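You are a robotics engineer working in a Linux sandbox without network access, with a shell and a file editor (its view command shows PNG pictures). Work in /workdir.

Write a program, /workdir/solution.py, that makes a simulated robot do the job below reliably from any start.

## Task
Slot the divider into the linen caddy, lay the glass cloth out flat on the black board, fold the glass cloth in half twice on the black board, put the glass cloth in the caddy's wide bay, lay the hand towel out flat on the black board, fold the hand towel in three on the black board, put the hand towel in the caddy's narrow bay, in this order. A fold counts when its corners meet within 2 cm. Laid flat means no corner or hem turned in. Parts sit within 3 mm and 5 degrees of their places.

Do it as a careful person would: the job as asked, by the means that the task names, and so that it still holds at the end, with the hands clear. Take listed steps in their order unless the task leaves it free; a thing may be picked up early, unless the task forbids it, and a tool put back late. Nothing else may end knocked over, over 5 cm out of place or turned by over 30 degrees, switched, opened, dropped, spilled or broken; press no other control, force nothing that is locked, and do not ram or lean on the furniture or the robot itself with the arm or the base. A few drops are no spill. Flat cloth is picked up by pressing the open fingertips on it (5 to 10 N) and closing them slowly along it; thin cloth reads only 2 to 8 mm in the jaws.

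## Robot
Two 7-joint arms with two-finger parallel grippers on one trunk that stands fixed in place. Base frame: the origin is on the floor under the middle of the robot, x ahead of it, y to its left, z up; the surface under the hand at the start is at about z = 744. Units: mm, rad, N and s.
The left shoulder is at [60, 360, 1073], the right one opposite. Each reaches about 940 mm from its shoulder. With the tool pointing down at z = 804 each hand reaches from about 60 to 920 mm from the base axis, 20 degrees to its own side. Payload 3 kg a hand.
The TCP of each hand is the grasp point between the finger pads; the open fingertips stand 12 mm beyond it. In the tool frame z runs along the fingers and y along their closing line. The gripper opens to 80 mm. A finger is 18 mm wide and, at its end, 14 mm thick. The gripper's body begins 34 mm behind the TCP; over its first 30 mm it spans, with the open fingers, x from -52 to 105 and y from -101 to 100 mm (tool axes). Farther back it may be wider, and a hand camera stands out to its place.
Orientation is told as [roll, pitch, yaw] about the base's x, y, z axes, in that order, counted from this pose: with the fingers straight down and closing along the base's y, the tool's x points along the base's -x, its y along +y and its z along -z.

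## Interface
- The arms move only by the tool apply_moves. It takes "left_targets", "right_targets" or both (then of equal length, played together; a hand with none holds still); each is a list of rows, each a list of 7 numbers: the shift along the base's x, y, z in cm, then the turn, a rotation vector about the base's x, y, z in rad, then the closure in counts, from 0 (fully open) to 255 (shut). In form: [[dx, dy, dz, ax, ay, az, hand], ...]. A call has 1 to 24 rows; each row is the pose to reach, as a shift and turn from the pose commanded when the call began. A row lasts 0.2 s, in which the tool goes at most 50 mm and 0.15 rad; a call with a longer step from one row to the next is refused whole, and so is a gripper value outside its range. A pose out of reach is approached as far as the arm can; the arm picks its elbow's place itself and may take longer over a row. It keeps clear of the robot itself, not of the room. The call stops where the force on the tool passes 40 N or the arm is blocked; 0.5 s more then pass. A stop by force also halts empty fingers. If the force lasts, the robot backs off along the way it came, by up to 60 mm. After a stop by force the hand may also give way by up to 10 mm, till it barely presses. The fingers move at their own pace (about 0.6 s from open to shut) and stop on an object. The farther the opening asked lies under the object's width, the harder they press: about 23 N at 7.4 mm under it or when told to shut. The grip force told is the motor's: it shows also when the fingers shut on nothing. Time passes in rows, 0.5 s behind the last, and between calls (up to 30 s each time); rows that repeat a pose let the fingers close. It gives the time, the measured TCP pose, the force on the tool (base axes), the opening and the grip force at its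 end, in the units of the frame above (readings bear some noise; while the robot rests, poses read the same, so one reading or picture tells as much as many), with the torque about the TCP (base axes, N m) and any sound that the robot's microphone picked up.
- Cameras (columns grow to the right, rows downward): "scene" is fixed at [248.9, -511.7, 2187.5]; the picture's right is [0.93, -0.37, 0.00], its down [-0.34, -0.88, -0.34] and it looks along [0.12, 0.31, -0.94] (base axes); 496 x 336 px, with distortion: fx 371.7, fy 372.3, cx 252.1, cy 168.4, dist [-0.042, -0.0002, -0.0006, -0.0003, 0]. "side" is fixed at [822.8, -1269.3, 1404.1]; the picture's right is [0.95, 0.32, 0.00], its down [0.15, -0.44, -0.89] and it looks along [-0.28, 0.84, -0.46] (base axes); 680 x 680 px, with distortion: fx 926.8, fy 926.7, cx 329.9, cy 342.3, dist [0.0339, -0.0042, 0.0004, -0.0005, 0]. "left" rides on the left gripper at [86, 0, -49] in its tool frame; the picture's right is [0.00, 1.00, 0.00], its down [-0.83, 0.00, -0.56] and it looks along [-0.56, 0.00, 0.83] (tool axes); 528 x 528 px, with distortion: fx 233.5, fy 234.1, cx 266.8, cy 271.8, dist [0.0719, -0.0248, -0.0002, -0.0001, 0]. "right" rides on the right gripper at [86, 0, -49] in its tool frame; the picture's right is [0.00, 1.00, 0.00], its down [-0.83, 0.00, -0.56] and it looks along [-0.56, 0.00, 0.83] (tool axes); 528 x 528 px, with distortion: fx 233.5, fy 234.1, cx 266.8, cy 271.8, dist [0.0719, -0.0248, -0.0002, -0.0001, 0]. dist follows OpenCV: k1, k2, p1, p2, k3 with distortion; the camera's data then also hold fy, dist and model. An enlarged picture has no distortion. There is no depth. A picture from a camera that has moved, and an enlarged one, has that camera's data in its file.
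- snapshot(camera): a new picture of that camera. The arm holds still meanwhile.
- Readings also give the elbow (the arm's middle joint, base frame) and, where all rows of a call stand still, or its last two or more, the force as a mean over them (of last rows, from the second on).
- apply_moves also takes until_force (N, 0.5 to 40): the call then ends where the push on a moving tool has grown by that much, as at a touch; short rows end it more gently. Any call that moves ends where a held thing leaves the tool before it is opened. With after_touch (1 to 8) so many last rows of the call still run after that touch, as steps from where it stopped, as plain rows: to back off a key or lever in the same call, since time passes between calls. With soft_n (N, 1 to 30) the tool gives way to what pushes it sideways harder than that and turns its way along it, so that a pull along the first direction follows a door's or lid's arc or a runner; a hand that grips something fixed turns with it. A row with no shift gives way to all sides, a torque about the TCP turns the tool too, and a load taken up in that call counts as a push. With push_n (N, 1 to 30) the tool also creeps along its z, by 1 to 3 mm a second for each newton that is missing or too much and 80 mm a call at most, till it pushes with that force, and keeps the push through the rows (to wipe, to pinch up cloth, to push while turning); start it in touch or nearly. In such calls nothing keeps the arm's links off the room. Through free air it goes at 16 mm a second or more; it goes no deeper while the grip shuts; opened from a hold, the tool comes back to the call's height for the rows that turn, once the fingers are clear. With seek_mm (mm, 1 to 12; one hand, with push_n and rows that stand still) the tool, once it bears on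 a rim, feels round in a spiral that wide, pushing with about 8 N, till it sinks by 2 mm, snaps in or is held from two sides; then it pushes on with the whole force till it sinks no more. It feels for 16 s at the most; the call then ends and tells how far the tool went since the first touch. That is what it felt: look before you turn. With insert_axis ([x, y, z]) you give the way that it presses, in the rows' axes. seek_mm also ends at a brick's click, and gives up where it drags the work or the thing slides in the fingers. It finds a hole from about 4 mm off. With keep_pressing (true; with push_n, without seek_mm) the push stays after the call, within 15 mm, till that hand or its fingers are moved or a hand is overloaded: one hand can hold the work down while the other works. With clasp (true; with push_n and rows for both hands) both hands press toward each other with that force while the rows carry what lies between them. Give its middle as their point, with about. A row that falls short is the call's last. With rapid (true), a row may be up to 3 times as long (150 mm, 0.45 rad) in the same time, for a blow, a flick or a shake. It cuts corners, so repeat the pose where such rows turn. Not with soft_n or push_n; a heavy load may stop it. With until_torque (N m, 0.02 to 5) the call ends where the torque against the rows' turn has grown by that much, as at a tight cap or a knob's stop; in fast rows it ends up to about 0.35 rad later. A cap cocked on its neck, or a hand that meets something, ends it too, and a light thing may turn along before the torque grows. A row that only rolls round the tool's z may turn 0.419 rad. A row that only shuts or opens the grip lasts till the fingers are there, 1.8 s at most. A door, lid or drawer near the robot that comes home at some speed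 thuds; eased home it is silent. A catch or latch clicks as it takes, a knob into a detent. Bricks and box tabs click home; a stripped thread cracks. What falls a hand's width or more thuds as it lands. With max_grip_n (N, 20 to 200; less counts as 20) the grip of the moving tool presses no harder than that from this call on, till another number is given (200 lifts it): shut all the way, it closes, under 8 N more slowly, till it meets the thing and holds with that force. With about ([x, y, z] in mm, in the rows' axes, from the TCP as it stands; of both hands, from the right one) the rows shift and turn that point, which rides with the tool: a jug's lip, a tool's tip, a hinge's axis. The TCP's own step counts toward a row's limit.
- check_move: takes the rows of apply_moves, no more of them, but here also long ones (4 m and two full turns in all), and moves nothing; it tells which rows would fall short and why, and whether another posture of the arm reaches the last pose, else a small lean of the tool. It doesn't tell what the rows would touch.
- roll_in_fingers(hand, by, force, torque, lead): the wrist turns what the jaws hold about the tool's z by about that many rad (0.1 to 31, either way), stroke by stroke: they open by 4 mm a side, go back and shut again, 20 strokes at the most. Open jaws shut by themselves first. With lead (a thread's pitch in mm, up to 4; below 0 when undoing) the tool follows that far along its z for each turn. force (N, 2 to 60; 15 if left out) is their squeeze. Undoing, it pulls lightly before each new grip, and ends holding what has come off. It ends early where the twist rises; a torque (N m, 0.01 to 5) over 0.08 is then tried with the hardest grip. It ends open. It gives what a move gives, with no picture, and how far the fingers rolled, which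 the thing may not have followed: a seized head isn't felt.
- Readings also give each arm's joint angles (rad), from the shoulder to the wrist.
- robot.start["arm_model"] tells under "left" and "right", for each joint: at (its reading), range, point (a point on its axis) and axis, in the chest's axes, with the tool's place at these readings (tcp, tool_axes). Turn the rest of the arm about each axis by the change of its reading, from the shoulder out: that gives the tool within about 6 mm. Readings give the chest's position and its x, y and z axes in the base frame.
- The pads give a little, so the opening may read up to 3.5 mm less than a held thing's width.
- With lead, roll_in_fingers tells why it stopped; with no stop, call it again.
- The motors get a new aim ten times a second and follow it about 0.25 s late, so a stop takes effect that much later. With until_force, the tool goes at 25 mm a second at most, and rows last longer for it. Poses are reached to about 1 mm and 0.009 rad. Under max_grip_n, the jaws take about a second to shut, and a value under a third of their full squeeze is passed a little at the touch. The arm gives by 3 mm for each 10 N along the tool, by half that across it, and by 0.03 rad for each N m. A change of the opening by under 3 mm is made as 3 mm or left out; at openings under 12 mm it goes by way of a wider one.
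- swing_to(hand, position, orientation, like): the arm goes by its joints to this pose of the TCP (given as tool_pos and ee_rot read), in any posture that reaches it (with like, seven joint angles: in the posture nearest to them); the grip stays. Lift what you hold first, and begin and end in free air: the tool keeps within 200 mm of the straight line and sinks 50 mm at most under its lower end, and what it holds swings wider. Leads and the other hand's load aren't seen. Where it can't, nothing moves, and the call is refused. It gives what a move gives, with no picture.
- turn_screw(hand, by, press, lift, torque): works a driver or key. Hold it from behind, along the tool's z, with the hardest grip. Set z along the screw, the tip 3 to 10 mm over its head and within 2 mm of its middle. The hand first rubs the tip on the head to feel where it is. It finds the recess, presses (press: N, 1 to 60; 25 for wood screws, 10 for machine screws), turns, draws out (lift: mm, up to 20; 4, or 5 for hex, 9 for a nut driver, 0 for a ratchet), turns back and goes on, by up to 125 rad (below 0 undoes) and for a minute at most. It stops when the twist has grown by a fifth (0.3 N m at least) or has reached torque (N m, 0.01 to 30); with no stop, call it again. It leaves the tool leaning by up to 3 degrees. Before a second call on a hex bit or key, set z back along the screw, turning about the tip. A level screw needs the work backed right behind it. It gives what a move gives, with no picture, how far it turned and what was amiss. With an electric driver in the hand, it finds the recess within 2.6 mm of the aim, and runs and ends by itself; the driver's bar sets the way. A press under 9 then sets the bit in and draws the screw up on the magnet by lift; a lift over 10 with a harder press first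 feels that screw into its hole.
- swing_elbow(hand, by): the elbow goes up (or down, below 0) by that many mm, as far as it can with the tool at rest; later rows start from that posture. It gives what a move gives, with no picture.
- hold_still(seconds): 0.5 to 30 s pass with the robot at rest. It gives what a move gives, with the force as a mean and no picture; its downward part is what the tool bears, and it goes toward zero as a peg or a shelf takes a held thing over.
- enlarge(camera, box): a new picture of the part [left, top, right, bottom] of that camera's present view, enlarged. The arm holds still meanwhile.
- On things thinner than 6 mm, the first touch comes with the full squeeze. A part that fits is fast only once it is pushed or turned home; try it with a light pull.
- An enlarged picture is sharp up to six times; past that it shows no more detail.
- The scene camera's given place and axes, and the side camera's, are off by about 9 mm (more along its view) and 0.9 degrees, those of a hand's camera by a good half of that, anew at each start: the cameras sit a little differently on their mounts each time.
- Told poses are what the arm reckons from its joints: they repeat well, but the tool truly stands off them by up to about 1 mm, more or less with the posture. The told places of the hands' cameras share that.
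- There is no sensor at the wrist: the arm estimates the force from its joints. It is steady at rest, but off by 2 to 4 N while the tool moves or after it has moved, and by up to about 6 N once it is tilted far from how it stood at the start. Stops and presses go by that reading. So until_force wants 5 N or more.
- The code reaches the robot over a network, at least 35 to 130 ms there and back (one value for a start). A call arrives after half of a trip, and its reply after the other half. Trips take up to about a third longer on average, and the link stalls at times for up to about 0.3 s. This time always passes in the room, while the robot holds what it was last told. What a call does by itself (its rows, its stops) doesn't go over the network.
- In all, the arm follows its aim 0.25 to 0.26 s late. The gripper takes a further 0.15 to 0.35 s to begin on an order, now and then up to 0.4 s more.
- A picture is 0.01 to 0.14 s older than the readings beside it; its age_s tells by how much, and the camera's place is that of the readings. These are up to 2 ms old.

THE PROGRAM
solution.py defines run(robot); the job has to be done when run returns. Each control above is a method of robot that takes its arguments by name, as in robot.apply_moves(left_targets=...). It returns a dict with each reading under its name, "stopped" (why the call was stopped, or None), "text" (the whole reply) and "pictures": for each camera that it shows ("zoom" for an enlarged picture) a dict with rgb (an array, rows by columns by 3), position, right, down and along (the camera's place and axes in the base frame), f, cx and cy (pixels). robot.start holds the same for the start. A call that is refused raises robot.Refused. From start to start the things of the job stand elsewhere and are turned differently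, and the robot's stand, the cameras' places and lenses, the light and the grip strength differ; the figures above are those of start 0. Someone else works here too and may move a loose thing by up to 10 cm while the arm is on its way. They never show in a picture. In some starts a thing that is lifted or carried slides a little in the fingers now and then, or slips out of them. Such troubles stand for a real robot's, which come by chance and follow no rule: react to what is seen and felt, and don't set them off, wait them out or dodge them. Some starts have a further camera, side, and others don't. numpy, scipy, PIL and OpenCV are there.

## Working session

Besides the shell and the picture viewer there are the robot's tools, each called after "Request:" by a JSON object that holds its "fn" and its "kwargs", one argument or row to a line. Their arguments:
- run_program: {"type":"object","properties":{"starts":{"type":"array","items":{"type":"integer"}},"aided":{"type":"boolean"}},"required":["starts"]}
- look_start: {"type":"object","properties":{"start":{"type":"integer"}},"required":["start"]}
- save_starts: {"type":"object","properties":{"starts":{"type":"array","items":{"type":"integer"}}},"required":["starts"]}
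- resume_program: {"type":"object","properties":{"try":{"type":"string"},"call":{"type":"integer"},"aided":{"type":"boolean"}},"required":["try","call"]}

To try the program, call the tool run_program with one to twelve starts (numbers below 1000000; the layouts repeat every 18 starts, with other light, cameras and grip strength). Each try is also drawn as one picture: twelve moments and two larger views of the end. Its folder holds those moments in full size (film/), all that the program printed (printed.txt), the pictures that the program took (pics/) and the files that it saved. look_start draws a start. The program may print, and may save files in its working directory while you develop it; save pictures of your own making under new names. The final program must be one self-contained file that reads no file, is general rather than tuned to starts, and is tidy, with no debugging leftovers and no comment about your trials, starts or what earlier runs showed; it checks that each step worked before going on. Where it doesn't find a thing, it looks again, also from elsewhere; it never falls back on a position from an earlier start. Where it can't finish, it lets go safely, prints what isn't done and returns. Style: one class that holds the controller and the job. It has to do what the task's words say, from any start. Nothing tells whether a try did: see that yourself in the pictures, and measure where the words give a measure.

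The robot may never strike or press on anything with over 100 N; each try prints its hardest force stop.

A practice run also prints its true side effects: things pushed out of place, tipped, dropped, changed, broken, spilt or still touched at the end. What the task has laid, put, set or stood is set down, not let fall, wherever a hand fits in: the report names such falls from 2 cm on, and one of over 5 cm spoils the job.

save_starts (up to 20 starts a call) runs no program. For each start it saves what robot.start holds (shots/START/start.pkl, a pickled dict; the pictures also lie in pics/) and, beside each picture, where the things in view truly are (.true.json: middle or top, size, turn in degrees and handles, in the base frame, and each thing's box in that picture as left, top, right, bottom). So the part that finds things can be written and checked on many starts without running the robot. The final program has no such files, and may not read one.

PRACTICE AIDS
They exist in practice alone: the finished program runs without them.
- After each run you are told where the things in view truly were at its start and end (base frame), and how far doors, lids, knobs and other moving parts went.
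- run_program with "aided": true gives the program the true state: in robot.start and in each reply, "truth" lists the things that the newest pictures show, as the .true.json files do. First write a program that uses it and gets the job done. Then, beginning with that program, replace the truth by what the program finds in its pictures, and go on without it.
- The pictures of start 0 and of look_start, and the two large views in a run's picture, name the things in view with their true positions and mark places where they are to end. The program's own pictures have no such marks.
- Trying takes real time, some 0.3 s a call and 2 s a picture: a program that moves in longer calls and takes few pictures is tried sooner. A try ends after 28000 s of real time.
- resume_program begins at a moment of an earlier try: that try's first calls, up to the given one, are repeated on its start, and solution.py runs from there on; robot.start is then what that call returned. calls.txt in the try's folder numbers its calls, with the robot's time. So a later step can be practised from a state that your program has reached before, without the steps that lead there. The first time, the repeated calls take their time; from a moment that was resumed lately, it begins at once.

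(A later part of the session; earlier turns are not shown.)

```bash
cd /workdir && cat src/g_fold.py src_b103/h_stow.py
```

```text
    # ------------------------------------------------------------------ folding

    def measure(self, cloth, frame, layers, strict):
        """The outline and the corners of a folded cloth that lies about a footprint, its first side across the crease.

        Corners that miss each other make it too long or skew; unless strict, only a sure miss counts.
        """
        outline = self.find_cloth(cloth, frame.middle, 380.0, layers)
        corners, size, leeway = outline.corners(frame.yaw)[0], folded_size(cloth, layers), 1 if strict else LEEWAY
        errors = (side_lengths(corners).reshape(2, 2) - size) / leeway
        least, most = (-20, 12) if layers == 2 else (-6, 8)
        self.dbg("measured", outline=outline.points, layers=layers, strict=strict, errors=errors.ravel() * leeway, skew=skew_of(corners), blunt=outline.corners(frame.yaw)[1], strays=outline.strays(corners), corners=corners.round().tolist())
        if (np.any(errors < (least, -11)) or np.any(errors > (most, 0.065 * size[1]))
                or max(skew_of(corners), outline.strays(corners)) > 12 * leeway):
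            raise Trouble("the %s isn't folded true" % cloth.name)
        return outline, corners

    def approach(self, cloth, outline, plan, wary):
        """Take the hands over their nips; if wary, False where the cloth no longer lies within its outline."""
        poses = self.over(plan.nips, plan.poses, 135)
        if self.travel(poses) and max(np.linalg.norm(self.tcp(h) - poses[h].at) for h in poses) > 30:
            return False
        shown = np.concatenate([outline.edges_shown(self.picture(hand), cloth) for hand in plan.nips])
        self.dbg("pair", shown=np.mean(shown), count=len(shown), nips={h: tuple(n) for h, n in plan.nips.items()})
        return not wary or np.sum(~shown) <= 0.2 * len(shown)

    def shove(self, cloth, frame, layers, toward, plan_next, bar=np.inf):
        """Slide a folded cloth toward a place, as far as the board goes and turned as best suits the next step.

        Returns its new footprint; None, with nothing moved, if the next step wouldn't cost less than a bar there.
        """
        best = bar, None
        for swing in sorted(np.arange(13, -14, -1) * 0.145, key=abs):
            goal = Frame(self.board.middle, frame.yaw + swing, frame.size)
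            room = self.board.size / 2 - 32 - np.abs(self.board.local(goal.corners())).max(axis=0)
            if 0.2 * abs(swing) < best[0] and room.min() >= 0:
                goal = goal._replace(middle=self.board.world(np.clip(self.board.local(toward), -room, room)))
                plans = [plan_next(goal._replace(yaw=goal.yaw + play)) for play in (-0.12, 0.12)]
                cost = 0.2 * abs(swing) + max(plan.cost if plan else np.inf for plan in plans)
                best = (cost, goal) if cost < best[0] - 0.05 else best
        if best[1]:
            self.slide(*(f._replace(middle=f.world((-25, 0))) for f in (frame, best[1])), layers * cloth.layer / 2)
        elif bar == np.inf:
            raise Trouble("the %s can't be brought within reach" % cloth.name)
        return best[1]

    def arch_stages(self, arch):
        """The stages from over the fold down to where the hem is let go, and on; None for one out of reach.

        The third rolls the fold to its place, as lower down a pull only drags the whole cloth. The hands lean
        ahead and keep the cloth taut, so that the hem falls forward.
        """
        rise, pull = arch.rise, arch.pull
        path = ((rise - 10, rise - 30), (rise - 20, rise - 34), (0.6 * rise - pull, 0.6 * rise), (0.36 * rise - pull, 0.36 * rise),
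                (HEM_DROP - 4 - 0.3 * pull, HEM_DROP), (-20.0, HEM_DROP + 8))
        for (back, up), tilt in zip(path, [arch.peek] + [-HEM_TILT] * 5):
            points = {h: goal + at_height(-back * arch.way, up) for h, goal in arch.goals.items()}
            yield self.stance(points, arch.yaws, lean=lean_toward(tilt * arch.way))

    def fold_options(self, cloth, near, far, insets, layers, shift):
        """The ways to bring two corners, one for each hand, toward two others so that so many layers result.

        For a first fold the cloth is lifted whole and its free end laid down where the held one lay, or by a shift
        further in; the hands lay the lower part and come back with the upper. A second fold is turned over.
        """
        held, short_of = layers // 2, (cloth.long / 3 + 17) * (cloth.layers - layers == 1)
        span, across = np.mean([far[h] - near[h] for h in HANDS], axis=0), unit(near["left"] - near["right"])
        length, bite = np.linalg.norm(span), (cloth.bite, DOUBLE_BITE)[held - 1]
        rise, flap = (length - short_of) / 2, HEM_FLAP[layers]
        if layers > 2:
            inward = way = unit(span)
            far, lifts = {h: far[h] - bite / 2 * way for h in HANDS}, [(0.65 * rise, 0.8 * rise)]
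        else:
            inward = unit(span - (span @ across) * across)
            way, far = -inward, {h: near[h] + shift * inward for h in HANDS}
            lifts = [(0.24 * length, 0.56 * length), (0.24 * length, length + 5), (shift - RUN_UP, length + 14), (shift - RUN_UP + 20, length - 3),
                     (shift + 93, length - 64), (shift + length - rise + 12, rise - 18)]
        after = Frame.around([at - back * way for at in far.values() for back in (0, length - rise)], angle_of(way))
        nips = {h: Nip.at_edge(near[h] - SIDE[h] * insets[h] * across, inward, bite, held * cloth.layer, 7.0)._replace(stacked=held > 1)
                for h in HANDS}
        runs = {h: (far[h] - nips[h].at) @ way - short_of - flap for h in HANDS}
        goals = {h: at_height(nips[h].at + runs[h] * way - SIDE[h] * HEM_SLACK * across, BOARD_Z + 0.6 * loft(cloth, layers)) for h in HANDS}
        for cost, poses in self.pinch_stances(nips, held * cloth.layer):
            arch = Arch(goals, way, rise - flap, FOLD_PULL[layers], {h: poses[h].yaw for h in HANDS}, 0.3 * (short_of > 0))
            stages = list(takewhile(bool, self.arch_stages(arch)))
            up = len(stages) == 6 and [self.stance({h: at_height(nips[h].at + ahead * inward, BOARD_Z + height) for h in HANDS}, arch.yaws)
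                                       for ahead, height in [(34.0, 48.0)] + lifts]
            if up and all(up) and min(pose.at[0] for stage in up for pose in stage.values()) > NEAREST_X:
                upright = sum(np.linalg.norm(pose.lean + lean_toward(HEM_TILT * way)) for pose in stages[4].values())
                cost += sum(0.2 * SIDE[h] * heading(arch.yaws[h]) @ across + 0.2 for h in HANDS) + 3 * upright
                cost += max(60 - min(self.arm_gap(poses), self.arm_gap(stages[4])), 0) / 40
                cost += max(self.board.outside(after.corners()).max() + 45, 0) / 100 + 3 * count_near(self.missed, near["left"])
                yield Fold(cost, near, nips, poses, up, arch, far, after, layers, [min(HANDS, key=insets.get)] * (held - 1))

    def plan_fold(self, cloth, corners, layers):
        """The best fold into so many layers across the side between the first two corners; None if there is none.

        Before a fold into four layers that side is the crease. A first fold may go either way; any other carries
        the second corner toward the first.
        """
        insets = np.repeat(DOUBLE_INSETS if layers == 4 else (HEM_INSET, HEM_INSET), 2)
        ends, options = [[1, 2], [2, 1]] + [[0, 3], [3, 0]] * (layers == 2), []
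        for end, shift in product(np.array(ends), (0.0,) if layers > 2 else (20.0, 60.0, 100.0, 140.0)):
            if abs(wrap(angle_of(corners[end[0]] - corners[end[1]]) - 1.25)) < 1.7:
                near, far, inset = (dict(zip(HANDS, pair)) for pair in (corners[end], corners[end ^ 1], insets[end]))
                options += self.fold_options(cloth, near, far, inset, layers, shift)
        return min(options, key=lambda plan: plan.cost, default=None)

    def stays_behind(self, hand, cloth, plan):
        """Whether a hand that has lifted a corner still sees a hem behind the place of its pinch."""
        nip, inward = plan.nips[hand], unit(plan.near[OTHER[hand]] - plan.near[hand])
        hem = hem_seen(self.picture(hand), cloth, self.board, at_height(nip.at, BOARD_Z), -nip.closing, np.outer(np.arange(14.0, 44.0), inward), 50.0)
        self.dbg("behind", hand=hand, count=int(np.sum(np.array(hem) > 0)), w=[self.width(h) for h in HANDS])
        return np.sum(np.array(hem) > 0) > 15

    def take_corners(self, cloth, plan):
        """Pinch two corners with all their layers and lift them a little; False if they lie on the board again."""
        if not self.pinch(plan.nips, plan.poses, 4.0, at_height(8 * plan.nips["left"].closing, 25)):
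            return False
        self.move(plan.up[:1], 24.0)
        if all(map(self.holds, HANDS)) and max(map(self.width, HANDS)) < WAD and not any(self.stays_behind(h, cloth, plan) for h in plan.loose):
            return True
        self.put_back(plan.nips, plan.poses)
        return False

    def corner_shift(self, hand, cloth, expected, way, across):
        """How far from where it is expected a hand's camera sees a corner, ahead and to the left; nan if unseen."""
        view = self.picture(hand)
        view.last_row = 0.3
        return corner_seen(view, cloth, self.board, expected, np.array([way, SIDE[hand] * across])) * (1, SIDE[hand])

    def fold(self, cloth, outline, plan, wary):
        """Carry two corners over, steering by the two that stay; False if it hasn't taken them up.

        A lower part that has been laid with a corner turned in is lifted and laid again.
        """
        def go(stages, pace):
            if self.move(stages, pace) or not all(map(self.holds, HANDS)):
                raise Trouble("the %s has slipped or caught" % cloth.name)

        def look():
            return np.array([self.corner_shift(h, cloth, arch.goals[h] + offsets[h], way, across) for h in HANDS])

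        if not (self.approach(cloth, outline, plan, wary) and self.take_corners(cloth, plan)):
            return False
        arch, way = plan.arch, plan.arch.way
        across = normal_of(way) * np.sign(normal_of(way) @ (plan.far["left"] - plan.far["right"]))
        offsets = {h: at_height(plan.far[h], outline.z) - arch.goals[h] for h in HANDS}
        stages = list(self.arch_stages(arch))
        for attempt in range(3 if plan.layers == 2 else 1):
            go(plan.up[1 + (attempt > 0):], 38.0)
            go(stages[:1], 24.0)
            seen = look()
            self.dbg("fold up", seen=seen.tolist())
            if not (np.isnan(seen[:, 0]).any() or seen[0, 1] - seen[1, 1] < -12):
                break
        ahead, aside = np.nan_to_num(np.where(np.isnan(seen), seen[::-1], seen)).T
        aside = aside.mean()
        if plan.layers == 2 and cloth is HAND_TOWEL:    # its lower part has slewed about the crease
            slew = aside / plan.after.size[0]
            ahead, aside = ahead.mean() + slew * cloth.short * np.array([-0.5, 0.5]), slew * arch.rise
        elif plan.layers == 2:
            aside += INNER_LEAD * normal_of(way) @ across
        arch = arch.moved(np.outer(ahead, way) + aside * across)
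        stages = [new or old for new, old in zip(self.arch_stages(arch), stages)]
        go(stages[1:5], 24.0)
        self.dbg("fold down", way=way, w=[self.width(h) for h in HANDS], lean=[self.pose(h).lean for h in HANDS], goals=arch.goals)
        self.grip(HANDS, [20.0])
        self.dbg("opened")
        self.move(stages[5:], 12.0)
        self.dbg("stroked")
        self.move([self.shifted(HANDS, 100 * UP)])
        self.dbg("landed")
        hem = sum(arch.goals.values())[:2] / 2 + 6 * way
        self.smooth(plan.after._replace(middle=hem - plan.after.size[0] / 2 * way, yaw=angle_of(way)), plan.layers * cloth.layer)
        self.dbg("smoothed")
        self.held = list(plan.after.corners()[::3]) * 3
        return True

    def fold_again(self, cloth, sheet, strict):
        """Make the second fold of a cloth that lies about a footprint, its hems ahead.

        Returns the packet's footprint, with its first side leading to an end that has only hems, and how far to
        the left that end is best held.
        """
        for attempt in range(8):
            outline, corners = self.measure(cloth, sheet, 2, strict and not attempt)
            sheet = Frame.through(corners)
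            corners = np.roll(corners, int(cloth is GLASS_CLOTH), axis=0)
            plan = self.plan_fold(cloth, corners, cloth.layers) if self.board.outside(corners).max() < -10 else None
            self.log("second fold", plan and plan.cost)
            lying, bar = Frame.through(corners), plan.cost - (2.0 if attempt or cloth is HAND_TOWEL else 0.1) if plan else np.inf
            goal = self.shove(cloth, lying, 2, BETWEEN_HANDS, lambda frame: self.plan_fold(cloth, frame.corners(), cloth.layers), bar)
            if goal:
                sheet = Frame(goal.middle, sheet.yaw + goal.yaw - lying.yaw, sheet.size)
            elif self.fold(cloth, outline, plan, attempt % 3 < 2):
                packet = plan.after.facing(sheet.yaw + np.pi / 2 * (cloth is HAND_TOWEL))
                return packet, RIDGE_ASIDE * (cloth is GLASS_CLOTH) * plan.after.axes[0] @ packet.axes[1]
        raise Trouble("the %s can't be taken up for its second fold" % cloth.name)

    # ------------------------------------------------------------------ stowing

    def bay(self, cloth):
        """The floor of the wide bay for the glass cloth, of the narrow one for the towel."""
        side = np.sign(self.slot) * (-1 if cloth is GLASS_CLOTH else 1)
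        inner = CADDY_SIZE / 2 - CADDY_WALL
        near, far = self.slot + side * DIVIDER_SIZE[1] / 2, side * inner[1]
        return Frame(self.caddy.world((0, (near + far) / 2)), self.caddy.yaw, np.array([2 * inner[0], abs(far - near)]))

    def laying_stages(self, hand, cloth, length, way, yaw):
        """The stages that trail a hanging packet along its bay, in about a direction; None if they are out of reach.

        The last leads backward, so that no drooping corner is drawn under the held end.
        """
        bay = self.bay(cloth).facing(angle_of(way))
        yaw, drop = yaw + wrap(bay.yaw - angle_of(way)), length - RIDGE + 10
        foot, end, low = 25 - bay.size[0] / 2, bay.size[0] / 2 - 58, cloth.layers * cloth.layer
        path = (foot, drop + 90), (foot, drop + 12), (foot + 55, drop - 22), (end - 20, low + 50), (end, low + 30), (end - 14, low)
        stages = [self.stance({hand: at_height(bay.world((x, 0)), CADDY_FLOOR_Z + z)}, {hand: yaw}) for x, z in path]
        return stages if all(stages) else None

    def plan_carry(self, cloth, packet, bite=RIDGE):
        """How to take a folded cloth by an end that has only hems and lay it in its bay; None if it can't be done."""
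        hand, length, options = self.hand_for(self.caddy.middle), packet.size[0], []
        thickness = 0.7 * cloth.layers * cloth.layer
        for held in [packet] + [packet.facing(packet.yaw + np.pi)] * (cloth is HAND_TOWEL):
            nips = {hand: Nip.at_edge(held.world((length / 2, 0)), -held.axes[0], bite, thickness + 1, 6.0)._replace(stacked=True)}
            for cost, poses in self.pinch_stances(nips, thickness):
                up = [self.stance({hand: at_height(held.world((x, 0)), z)}, {hand: poses[hand].yaw}) for x, z in
                      ((length / 2 - 17, BOARD_Z + 10), (length / 2 - 87, BOARD_Z + 110), (-0.25 * length, RIM_Z + length - 20))]
                for way, laps in product(np.outer((1, -1), self.caddy.axes[0]), (-1, 0, 1)):
                    swing = wrap(angle_of(way) - held.yaw) + 2 * np.pi * laps
                    down = abs(swing) < 4 and all(up) and self.laying_stages(hand, cloth, length, way, poses[hand].yaw + swing)
                    if down:
                        leans = sum(np.linalg.norm(stage[hand].lean) for stage in up + down + down[-1:] * 3)
                        options.append(Carry(cost + 0.15 * abs(swing) + leans / 2, held, nips, poses, up, way, poses[hand].yaw + swing))
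        return min(options, key=lambda plan: plan.cost, default=None)

    def take_packet(self, cloth, plan):
        """Pinch up a packet's end and lift it; False, with the packet lying as before, if too little is held."""
        (hand,), out = plan.nips, plan.packet.axes[0]
        if not self.pinch(plan.nips, plan.poses, 7.0, at_height(-16 * out, 50)):
            return False
        self.dbg("peeled", w=self.width(hand))
        if self.width(hand) > 0.6 * cloth.layers * cloth.layer:
            return True
        self.move(plan.up[:1], 20.0)
        self.open_ridge(hand)
        return False

    def open_ridge(self, hand):
        """Let go of a ridge at a packet's end; the fingers bear on the cloth as they part, which draws it flat."""
        self.grip([hand], [0.0] * 4, push_n=4.0)
        pose, width = self.pose(hand), self.width(hand)
        self.dbg("carry", z=fingertips(pose)[2], f=self.force(hand))
        stages = [{hand: pose._replace(at=pose.at - 0.5 * UP, opening=min(width + gap, 80.0))} for gap in np.linspace(10, RIDGE, 7)]
        self.move(stages[:1] * 2)
        self.move(stages[1:])
        self.dbg("carry", z=fingertips(pose)[2], f=self.force(hand))
        self.move([self.shifted([hand], 100 * UP)])

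    def lay_packet(self, cloth, plan):
        """Carry the packet over its bay, follow the caddy if that has been moved, and lay the packet down."""
        (hand,), length = plan.nips, plan.packet.size[0]
        stages = self.laying_stages(hand, cloth, length, plan.way, plan.yaw)
        self.move(plan.up[1:], 30.0)
        for _ in range(3):
            self.move(stages[:1], 30.0)
            if not self.holds(hand):
                raise Trouble("the %s has slipped" % cloth.name)
            view = self.picture(hand)
            caddy, support = fit_box(view, self.caddy, (110.0, 40.0, 10.0, 4.0), CADDY_LOOKS)
            self.dbg("carry", w=self.width(hand), shift=caddy.middle - self.caddy.middle, support=support.tolist())
            if support.max(axis=1).min() < 8 or np.abs(caddy.corners() - self.caddy.corners()).max() < 9:
                break
            self.caddy = caddy
            stages = self.laying_stages(hand, cloth, length, plan.way, plan.yaw) or stages
        if self.move(stages[1:], 20.0) and self.tcp(hand)[2] > RIM_Z:
            raise Trouble("the %s has slipped or caught" % cloth.name)
        self.open_ridge(hand)

    def check_stowed(self, cloth, strict):
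        """Make sure that the packet lies within its bay and has kept its shape."""
        self.find_caddy()
        bay, size = self.bay(cloth), folded_size(cloth, cloth.layers)
        outline = Outline.find(self.look_along(self.hand_for(bay.middle), bay), cloth, self.table, self.caddy, cloth.layers)
        if outline is None or bay.outside(outline.points).max() > 16:
            raise Trouble("the %s doesn't lie in its bay" % cloth.name)
        area, length = outline.area / size.prod(), side_lengths(outline.corners(bay.yaw)[0]).max() / size[1]
        self.dbg("stowed", over=bay.outside(outline.points).max(), wrinkled=outline.wrinkled(), area=area, length=length)
        if max(abs(area - 1) / 0.055, (length - 1) / 0.075) > (1 if strict else LEEWAY) or outline.wrinkled() > 2300:
            raise Trouble("the %s hasn't stayed folded" % cloth.name)

    def stow(self, cloth, packet, strict):
        """Put a folded cloth into its bay; how much of its end is taken changes from one try to the next."""
        for attempt, more in enumerate((2, 10, 6) * 3):
            self.find_caddy()
            outline, corners = self.measure(cloth, packet.facing(packet.yaw + np.pi / 2), cloth.layers, strict and not attempt)
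            packet = Frame.through(corners).facing(packet.yaw)
            plan = self.plan_carry(cloth, packet, RIDGE + more)
            if plan is None or self.board.outside(corners).max() > -5:
                toward = self.board.world(np.clip(self.board.local(self.caddy.middle), (0, -60), 60))
                packet = self.shove(cloth, packet, cloth.layers, toward, lambda goal: self.plan_carry(cloth, goal))
            elif self.approach(cloth, outline, plan, attempt % 3 < 2) and self.take_packet(cloth, plan):
                self.lay_packet(cloth, plan)
                return self.check_stowed(cloth, strict)
        raise Trouble("the folded %s can't be taken up whole" % cloth.name)
```

```bash
cd /workdir && cat src/f_spread.py
```

```text
    # ------------------------------------------------------------------ spreading

    def room(self, xy, overhang=25.0):
        """How far points are from the caddy, the other cloth and from hanging too far over the table's edge."""
        gaps = [overhang - self.table.outside(xy), self.caddy.outside(xy)]
        return np.min(gaps + [self.heap.outside(xy) - 30] if self.heap else gaps, axis=0)

    def strain(self, hand, xy):
        """How far points on the table lie outside the ring in which a hand works upright."""
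        span = np.linalg.norm(xy - self.shoulder[hand][:2], axis=-1)
        return np.maximum(span - 760, 0) + np.maximum(305 - span, 0)

    def pair_strain(self, left, right):
        """The same for both hands at once, and how far each is in the way of the other's arm."""
        total = 0.0
        for hand, own, other in (("left", left, right), ("right", right, left)):
            arm = own - self.shoulder[hand][:2]
            wrist = own - 220 * arm / np.linalg.norm(arm, axis=-1, keepdims=True)
            total += self.strain(hand, own) + 0.5 * np.maximum(190 - np.linalg.norm(other - wrist, axis=-1), 0)
        return total

    def plan_place(self, depth, width, final):
        """Where to lay a sheet: its first side leads away from the robot, and each hand reaches its two corners.

        A final place has to be on the board; at any other, one of the sheet's ends should suit both hands.
        """
        ticks = np.linspace(-1, 1, 41) * (100 if final else 200)
        middles = self.board.world(np.stack(np.meshgrid(ticks, ticks), -1).reshape(-1, 1, 2))
        best = None
        for turned in np.arange(-14, 17) * 0.05:
            sheet = Frame(np.zeros(2), self.board.yaw + turned, np.array([depth, width]))
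            corners = middles + sheet.corners()
            grips = middles + sheet._replace(size=sheet.size - (16, 2 * HEM_INSET)).corners()
            rim = np.concatenate([corners + share * (np.roll(corners, 1, axis=1) - corners) for share in np.arange(4) / 4], axis=1)
            overhang = self.board.outside(corners)
            room = np.concatenate([self.room(rim), self.room(corners[:, ::3] - 60 * sheet.axes[0], np.inf) + 30], axis=1)
            strain = np.concatenate([self.strain("right", grips[:, :2]), self.strain("left", grips[:, 2:])], axis=1)
            cost = ((strain ** 2).sum(axis=1) / 80 + 0.3 * np.maximum(60 - room, 0).max(axis=1)
                    + 0.03 * np.linalg.norm(middles[:, 0] - self.board.middle, axis=1))
            if final:
                cost += (0.02 * np.maximum(overhang + 35, 0) ** 2 + 10 * np.maximum(overhang + 18, 0)).sum(axis=1)
                cost += 30 * abs(turned - 0.05) + 3 * np.maximum(np.abs(self.board.local(corners[:, ::3])[..., 1]) - 175, 0).sum(axis=1)
            else:
                cost += 0.002 * (np.maximum(overhang + 25, 0) ** 2).sum(axis=1) + 2 * np.maximum(50 - room, 0).sum(axis=1)
                cost += np.min([self.pair_strain(grips[:, a], grips[:, a ^ 1]) for a in range(4)], axis=0) + 8 * abs(turned)
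            if best is None or cost.min() < best[0]:
                best = cost.min(), sheet._replace(middle=middles[np.argmin(cost), 0])
        return best[1]

    def plan_trail(self, hand, length):
        """Where one hand starts and ends drawing the cloth out, so that each end comes to lie by one hand."""
        ticks = np.arange(-300, 301, 20.0)
        middles = self.board.world(np.stack(np.meshgrid(ticks, ticks), -1).reshape(-1, 1, 2))
        best = None
        for turned in np.arange(0, 8) * 0.1:
            way = SIDE[hand] * normal_of(heading(self.board.yaw + turned))
            line = middles + np.linspace(-length / 2, length / 2, 7)[:, None] * way
            start = line[:, 0] - 70 * way
            cost = (self.strain(hand, line[:, -1]) + self.strain(OTHER[hand], line[:, 0])
                    + 3 * np.maximum(np.linalg.norm(start - self.shoulder[hand][:2], axis=1) - 840, 0)
                    + np.maximum(150 - self.room(line), 0).sum(axis=1) / 2 + np.maximum(50 - self.room(start), 0)
                    + 0.2 * np.linalg.norm(middles[:, 0] - self.board.middle, axis=1) + 20 * turned)
            k = np.argmin(cost)
            if best is None or cost[k] < best[0]:
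                best = cost[k], start[k], line[k, -1]
        return best[1:]

    def set_down(self, hands, away=(0.0, 0.0)):
        """Let go; what still hangs from the hands is first taken over the board and lowered onto it."""
        if any(self.holds(h) and self.tcp(h)[2] > BOARD_Z + 80 for h in hands):
            shift = at_height(self.board.middle - np.mean([self.tcp(h)[:2] for h in hands], axis=0), 0.0)
            self.move([{h: Pose(self.tcp(h) + shift) for h in hands},
                       {h: Pose(at_height(self.tcp(h) + shift, RIM_Z - 10)) for h in hands}], 35.0)
        self.let_go(hands, away)

    def trail(self, cloth, hand):
        """Lift the cloth by the tip that a hand holds and draw it out, so that a corner trails; returns where to."""
        length = np.hypot(cloth.long, cloth.short) - 20
        start, end = self.plan_trail(hand, length)
        top, pose = BOARD_Z + length + 20, self.pose(hand)
        twist = np.clip(pose.yaw - self.bearing(hand, pose.at), -1.2, 1.2)
        points = [at_height(0.8 * pose.at[:2] + 0.2 * start, top - 100), at_height(start, top), at_height(start, top - 40),
                  at_height(end + 0.15 * (start - end), BOARD_Z + 70), at_height(end, BOARD_Z + 22)]
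        self.move([{hand: Pose(at, self.bearing(hand, at) + twist)} for at in points], 42.0)
        self.set_down([hand], 15 * unit(end - start))
        return end + unit(start - end) * length / 2

    def shake_out(self, cloth, outline):
        """Pinch up the top layer of a cloth that is folded or in the caddy and draw it out; returns where to."""
        ring, frame = outline.points.astype(np.float32), Frame.around(outline.points)
        spots = sorted(frame.world(list(product(np.linspace(-0.4, 0.4, 9), repeat=2)) * frame.size),
                       key=lambda xy: -cv2.pointPolygonTest(ring, xy.tolist(), True))
        for spot, closing in product(spots, self.caddy.axes):
            hand, nip = self.hand_for(spot), Nip(spot, closing, 64.0)
            caged = any(self.bay(kind).outside(nip.fingers()).max() < -16 for kind in (GLASS_CLOTH, HAND_TOWEL))
            options = list(self.pinch_stances({hand: nip}, 12.0 if caged else 4.0))
            if options and (caged or self.caddy.outside(nip.fingers()).min() > 16):
                poses = min(options, key=lambda option: option[0] + 0.05 * abs(option[1][hand].yaw))[1]
                if self.travel(self.over({hand: nip}, poses, 90)) or not self.pinch({hand: nip}, poses, 8.0 + 25 * caged, 160 * UP):
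                    break
                return self.trail(cloth, hand)
        return None

    def clear_heap(self):
        """Slide the waiting cloth to the left if it lies on the board; True if so."""
        overlap = self.board.size[1] / 2 - self.board.local(self.heap.world(self.heap.size / 2 * ROUND))[:, 1].min()
        if overlap > 25:
            start = self.heap._replace(yaw=self.bearing("left", self.heap.middle))
            self.slide(start, start._replace(middle=start.middle + (overlap + 90) * self.board.axes[1]), 12.0)
        return overlap > 25

    def plan_single(self, cloth, outline, tips):
        """How one hand best takes the tip that is likeliest a corner: the tip, its nip and the pose."""
        options = [((0.4 + tip.square + 0.5 * (tip.angle < 1.3) + 0.003 * np.linalg.norm(tip.at - outline.middle))
                    * np.exp(-0.3 * tip.misses - 0.25 * cost - 0.03 * abs(poses[hand].yaw - self.bearing(hand, tip.at))
                             - 0.002 * self.strain(hand, self.board.middle) - 0.7 * count_near(self.held, tip.at)),
                    [tip], {hand: nip}, poses)
                   for tip in tips for nip in self.nips(cloth, outline, tip) for hand in HANDS
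                   for cost, poses in self.pinch_stances({hand: nip}, cloth.layer)]
        if not options:
            raise Trouble("no part of the %s can be pinched" % cloth.name)
        return max(options, key=lambda option: option[0])[1:]

    def held_stance(self, points, yaws):
        """A stance for hands that hold cloth, with yaws as near to the wanted ones as the wrists allow."""
        twists = {h: SIDE[h] * (yaws[h] - self.bearing(h, points[h])) for h in points}
        return self.stance(points, {h: yaws[h] + SIDE[h] * (np.clip(twists[h], YAW_RANGE[0] + 0.05, YAW_RANGE[1] - 0.05) - twists[h])
                                    for h in points})

    def plan_hang(self, cloth, poses, stretch, place, flips):
        """The stages from two pinches up till the cloth hangs free, those that lay it on a place, and their cost.

        It is laid along the place's first side, and dragged a little as it touches, which turns its lowest hem out.
        """
        first = {h: fingertips(poses[h])[:2] for h in HANDS}
        centre, across = (first["left"] + first["right"]) / 2, first["left"] - first["right"]
        swing = wrap(wrap(place.yaw, np.pi) + np.pi / 2 - angle_of(across))
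        drop, end = place.size[0] - HEM_LIP, place.size[0] / 2 - HEM_LIP + HEM_FOOT * (not flips)
        low = (HEM_FOOT if flips else 4) + 0.7 * cloth.layer

        def stage(middle, z, share=1.0):
            half = (np.linalg.norm(across) + share * stretch) / 2 * heading(angle_of(across) + share * swing)
            return self.held_stance({h: at_height(middle + SIDE[h] * half, BOARD_Z + z) for h in HANDS},
                                    {h: poses[h].yaw + share * swing for h in HANDS})

        for drag in (100.0, 75.0, 50.0, 30.0, 10.0):
            touch = end - drop - drag - 10
            start = place.world([(touch - 25, side * place.size[1] / 2) for side in (1, -1)])
            if (start[:, 0].min() > NEAREST_X and self.table.local(start)[:, 0].max() < self.table.size[0] / 2 - 88
                    and all(np.linalg.norm(xy - self.shoulder[h][:2]) > 240 for h, xy in product(HANDS, start))
                    and stage(start.mean(axis=0), drop + 30) and stage(place.world((touch, 0)), drop)):
                break
        up = [stage(centre + share * (start.mean(axis=0) - centre), rise * (drop + 30), share)
              for share, rise in ((0.0, 0.25), (0.15, 0.65), (0.4, 0.9), (0.7, 1.0), (1.0, 1.0))]
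        down = [stage(place.world((x, 0)), z)
                for x, z in ((touch, drop), (touch + 45 + drag, drop - 45), (end - 40, low + 28), (end, low))]
        if not all(up + down) or min(self.caddy.outside(fingertips(last[h])) for h in HANDS for last in down[2:]) < 24:
            return None, None, np.inf
        down[-1] = {h: pose._replace(at=pose.at + 12 * np.linalg.norm(pose.lean) * UP) for h, pose in down[-1].items()}
        wrung = max(abs(poses[h].yaw + swing - last[h].yaw) for h in HANDS for last in down)
        return up, down, 1.5 * wrung + 0.3 * abs(swing) + (100 - drag) / 200

    def plan_pair(self, cloth, outline, tips, length, place):
        """How to hang the cloth by two tips that are at most a length apart, and lay it on a place; or None."""
        choices = []
        for left, right in (tips, tips[::-1]):
            across = unit(left.at - right.at)
            if abs(wrap(angle_of(across) - np.pi / 2)) < 2.0:
                choices += [({"left": a, "right": b}, across) for a in self.nips(cloth, outline, left, -across)
                            for b in self.nips(cloth, outline, right, across)]
        slack = np.clip(length - np.linalg.norm(tips[0].at - tips[1].at), 0, 15)
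        best, oblong = None, outline.is_oblong(cloth)
        for nips, across in sorted(choices, key=lambda choice: sum(nip.cost for nip in choice[0].values())):
            if best and sum(nip.cost for nip in nips.values()) > best.cost - 0.3:
                break
            gathered = sum(0.3 * nip.opening * abs(nip.closing @ across) for nip in nips.values())
            ahead = (outline.middle - tips[0].at) @ normal_of(across) < 0
            lays = [(place, ahead or not oblong)] + [(place.facing(place.yaw + np.pi), False)] * int(ahead and oblong)
            for (cost, poses), (lay, flips) in product(self.pinch_stances(nips, cloth.layer), lays):
                cost += 0.8 * (flips and oblong) + max(60 - self.arm_gap(poses), 0) / 40
                if best is None or cost < best.cost:
                    up, down, awkward = self.plan_hang(cloth, poses, slack - gathered, lay, flips)
                    if up and (best is None or cost + awkward < best.cost):
                        best = Hang(cost + awkward, tips, nips, poses, up, down, lay, flips)
        return best

    def hang_out(self, cloth, plan):
        """Lift the cloth by what the two hands hold and lay it down; returns where it is then."""
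        self.move(plan.up)
        if all(map(self.holds, HANDS)):
            self.dbg("taut")
            self.move(plan.down, 34.0)
        holding = [h for h in HANDS if self.holds(h)]
        if len(holding) == 1 and self.tcp(holding[0])[2] > TRAVEL_Z:
            self.move([{OTHER[holding[0]]: self.rest_pose(OTHER[holding[0]])}])
            return self.trail(cloth, holding[0])
        way, again = plan.place.axes[0], min(count_near(self.held, tip.at) for tip in plan.tips)
        self.held = list(plan.place.corners()[1:3]) * (1 + again)
        where = (self.tcp("left") + self.tcp("right"))[:2] / 2 - 0.45 * plan.place.size[0] * way
        self.log("laid", plan.place, [(self.width(h), np.linalg.norm(self.pose(h).lean)) for h in HANDS])
        if self.tcp("left")[2] > RIM_Z or not plan.flips:
            self.set_down(HANDS)
        elif all(abs(self.axes(h)[:2, 1] @ way) > 0.7 for h in HANDS):
            self.lay_hem(way, (12.0, 4.0), 19.0, (33.0, 12.0))
        else:
            self.move([self.shifted(HANDS, at_height(10 * way, -10))])
            self.set_down(HANDS, 12 * way)
        if len(holding) == 2 and plan.place.size[0] == cloth.long and all(nip.dip for nip in plan.nips.values()):
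            self.dbg("let go", pic=self.picture("scene").size)
            self.smooth(plan.place, cloth.layer)
        return where if holding else None

    def flatness(self, cloth, outline):
        """A spread cloth's corners, how much is missing of each, and how far its shape is off: below 1 if it lies flat."""
        corners, blunt = outline.corners(self.board.yaw)
        blunt, sides = np.maximum(blunt, outline.corners(self.board.yaw, 110)[1]), side_lengths(corners)
        errors = sides - np.roll([cloth.long, cloth.short] * 2, int(sides[0] < sides[1]))
        self.log("flat?", errors, skew_of(corners), blunt, outline.strays(corners), outline.area / cloth.long / cloth.short, self.board.outside(outline.points).max())
        return corners, blunt, max(-errors.min() / 10, errors.max() / 16, skew_of(corners) / 20, blunt.max() / 8.5,
                                   outline.strays(corners) / 12, (1 - outline.area / (cloth.long * cloth.short)) / 0.04)

    def stroke_corners(self, cloth, corners, blunt):
        """Stroke out those corners of a sheet that have curled up."""
        for k in np.flatnonzero(blunt > CURLED):
            way = unit(unit(corners[k] - corners[k - 1]) + unit(corners[k] - corners[k - 3]))
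            self.stroke({min(HANDS, key=lambda h: self.strain(h, corners[k] - 30 * way)): (corners[k], way)}, cloth.layer, 64.0)
            self.dbg("ironed", at=corners[k], blunt=blunt[k], pic=self.picture("scene").size)

    def likely_hems(self, cloth, outline, tips):
        """Pairs of tips that a whole, uncovered hem seems to join: (likelihood, the two tips, the hem's length)."""
        oblong = outline.is_oblong(cloth)

        def corner_like(tip):
            least = 0.6 if tip.angle < 1.4 else 0.35 if tip.angle < 1.8 else 0.25 if oblong else 0.08
            return (least + (1 - least) * tip.square) * np.exp(-0.3 * tip.misses)

        for one, two in combinations(tips, 2):
            for length in (cloth.short, cloth.long):
                error = np.linalg.norm(one.at - two.at) - length
                leeway = 20 if error > 0 else 14 + 24 * (2 - one.square - two.square)
                odds = corner_like(one) * corner_like(two) * np.exp(-(error / leeway) ** 2)
                if odds > 0.02:
                    shown = trace_edge(outline.view, one.at, two.at, BOARD_Z + cloth.layer, 8)[1]
                    odds *= np.exp(-np.sum(~shown) / 6)
                    if odds > (0.02 if oblong else 0.035):
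                        yield odds, (one, two), length

    def best_hang(self, cloth, outline, pairs):
        """The most promising way to hang the cloth, of pairs as likely_hems gives them; or None."""
        places, best = {}, (0.0, None)
        for odds, tips, length in sorted(pairs, key=lambda pair: -pair[0]):
            if odds > best[0]:
                if length not in places:
                    places[length] = self.plan_place(cloth.long if length == cloth.short else cloth.short, min(length, cloth.long + 50),
                                                     length == cloth.short)
                plan = self.plan_pair(cloth, outline, tips, length, places[length])
                self.log("option", odds, [t.at for t in tips], length, plan and plan.cost)
                if plan and odds * np.exp(-0.15 * plan.cost) > best[0]:
                    best = odds * np.exp(-0.15 * plan.cost), plan
        return best[1]

    def spread(self, cloth, near=None):
        """Lay a cloth out flat on the board, where it can be folded; returns its outline and the first fold.

        A heap is drawn out by one tip and then stretched between its two ends, which bares a hem. Hung by the
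        corners of a bare hem, the cloth falls open; the last time, that is a short hem.
        """
        shunned, trailed, stroked, most_open, stalled, leeway = [], False, False, 0.0, 0, 1.0
        for attempt in takewhile(lambda _: self.state["time_s"] < TIME_LIMIT, range(24)):
            outline = self.find_cloth(cloth, near)
            if self.heap and attempt % 3 == 0 and self.clear_heap():
                continue
            tips = [tip._replace(misses=count_near(shunned, tip.at)) for tip in outline.tips(outline.is_oblong(cloth))
                    if self.caddy.outside(tip.at) > 15]
            if not tips or self.caddy.outside(outline.middle) < 0 or attempt < 3 and outline.is_doubled(cloth):
                self.dbg("look", outline=outline.points, tips=[], cloth=cloth.name)
                self.held, near, trailed, most_open = [], self.shake_out(cloth, outline), False, 0.0
                continue
            self.dbg("look", outline=outline.points, tips=[(t.at, unit(t.edges[0] + t.edges[1]), t.square) for t in tips], cloth=cloth.name)
            corners, blunt, flaw = self.flatness(cloth, outline)
            if flaw < 2.6 and self.board.outside(outline.points).max() < 3:
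                if blunt.max() > CURLED and not stroked:
                    self.stroke_corners(cloth, corners, blunt)
                    near, stroked = outline.middle, True
                    continue
                plan = flaw < leeway and self.plan_fold(cloth, np.roll(corners, np.argmax(side_lengths(corners)), axis=0), 2)
                self.log("first fold", flaw, plan and plan.cost)
                if plan and plan.cost < 9:
                    return outline, plan
                leeway = min(leeway + 0.15, 1.6)
            share, stroked, self.missed = outline.area / (cloth.long * cloth.short), False, []
            stalled = 0 if share > min(1.05 * most_open, 0.8) else stalled + 1
            most_open = max(most_open, share)
            stale, lengthy = (0.35, 0.15) if outline.is_oblong(cloth) else (0.5, 0.5)
            pairs = [(odds * lengthy ** (length == cloth.long) * stale ** sum(count_near(self.held, tip.at) for tip in pair), pair, length)
                     for odds, pair, length in self.likely_hems(cloth, outline, tips) if stalled < 2]
            if trailed:
                ends = sorted(combinations(tips, 2), key=lambda p: -np.linalg.norm(p[0].at - p[1].at) - 25 * (p[0].square + p[1].square))
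                pairs += [(odds, pair, np.hypot(cloth.long, cloth.short)) for odds, pair in zip((0.2, 0.12), ends)]
            hang = self.best_hang(cloth, outline, pairs)
            tried, nips, poses = hang[1:4] if hang else self.plan_single(cloth, outline, tips)
            self.dbg("pair", nips={h: tuple(n) for h, n in nips.items()})
            if self.travel(self.over(nips, poses, 70)) or not self.pinch(nips, poses, 4.0 if share > 0.7 else 9.0,
                                                                         (30 if hang else 100) * UP):
                shunned, near = shunned + [tip.at for tip in tried], outline.middle
            elif hang:
                shunned, near, trailed = [], self.hang_out(cloth, hang), False
            else:
                shunned, self.held, near, trailed, most_open = [], [], self.trail(cloth, *nips), True, 0.0
        raise Trouble("the %s would not lie flat" % cloth.name)
```

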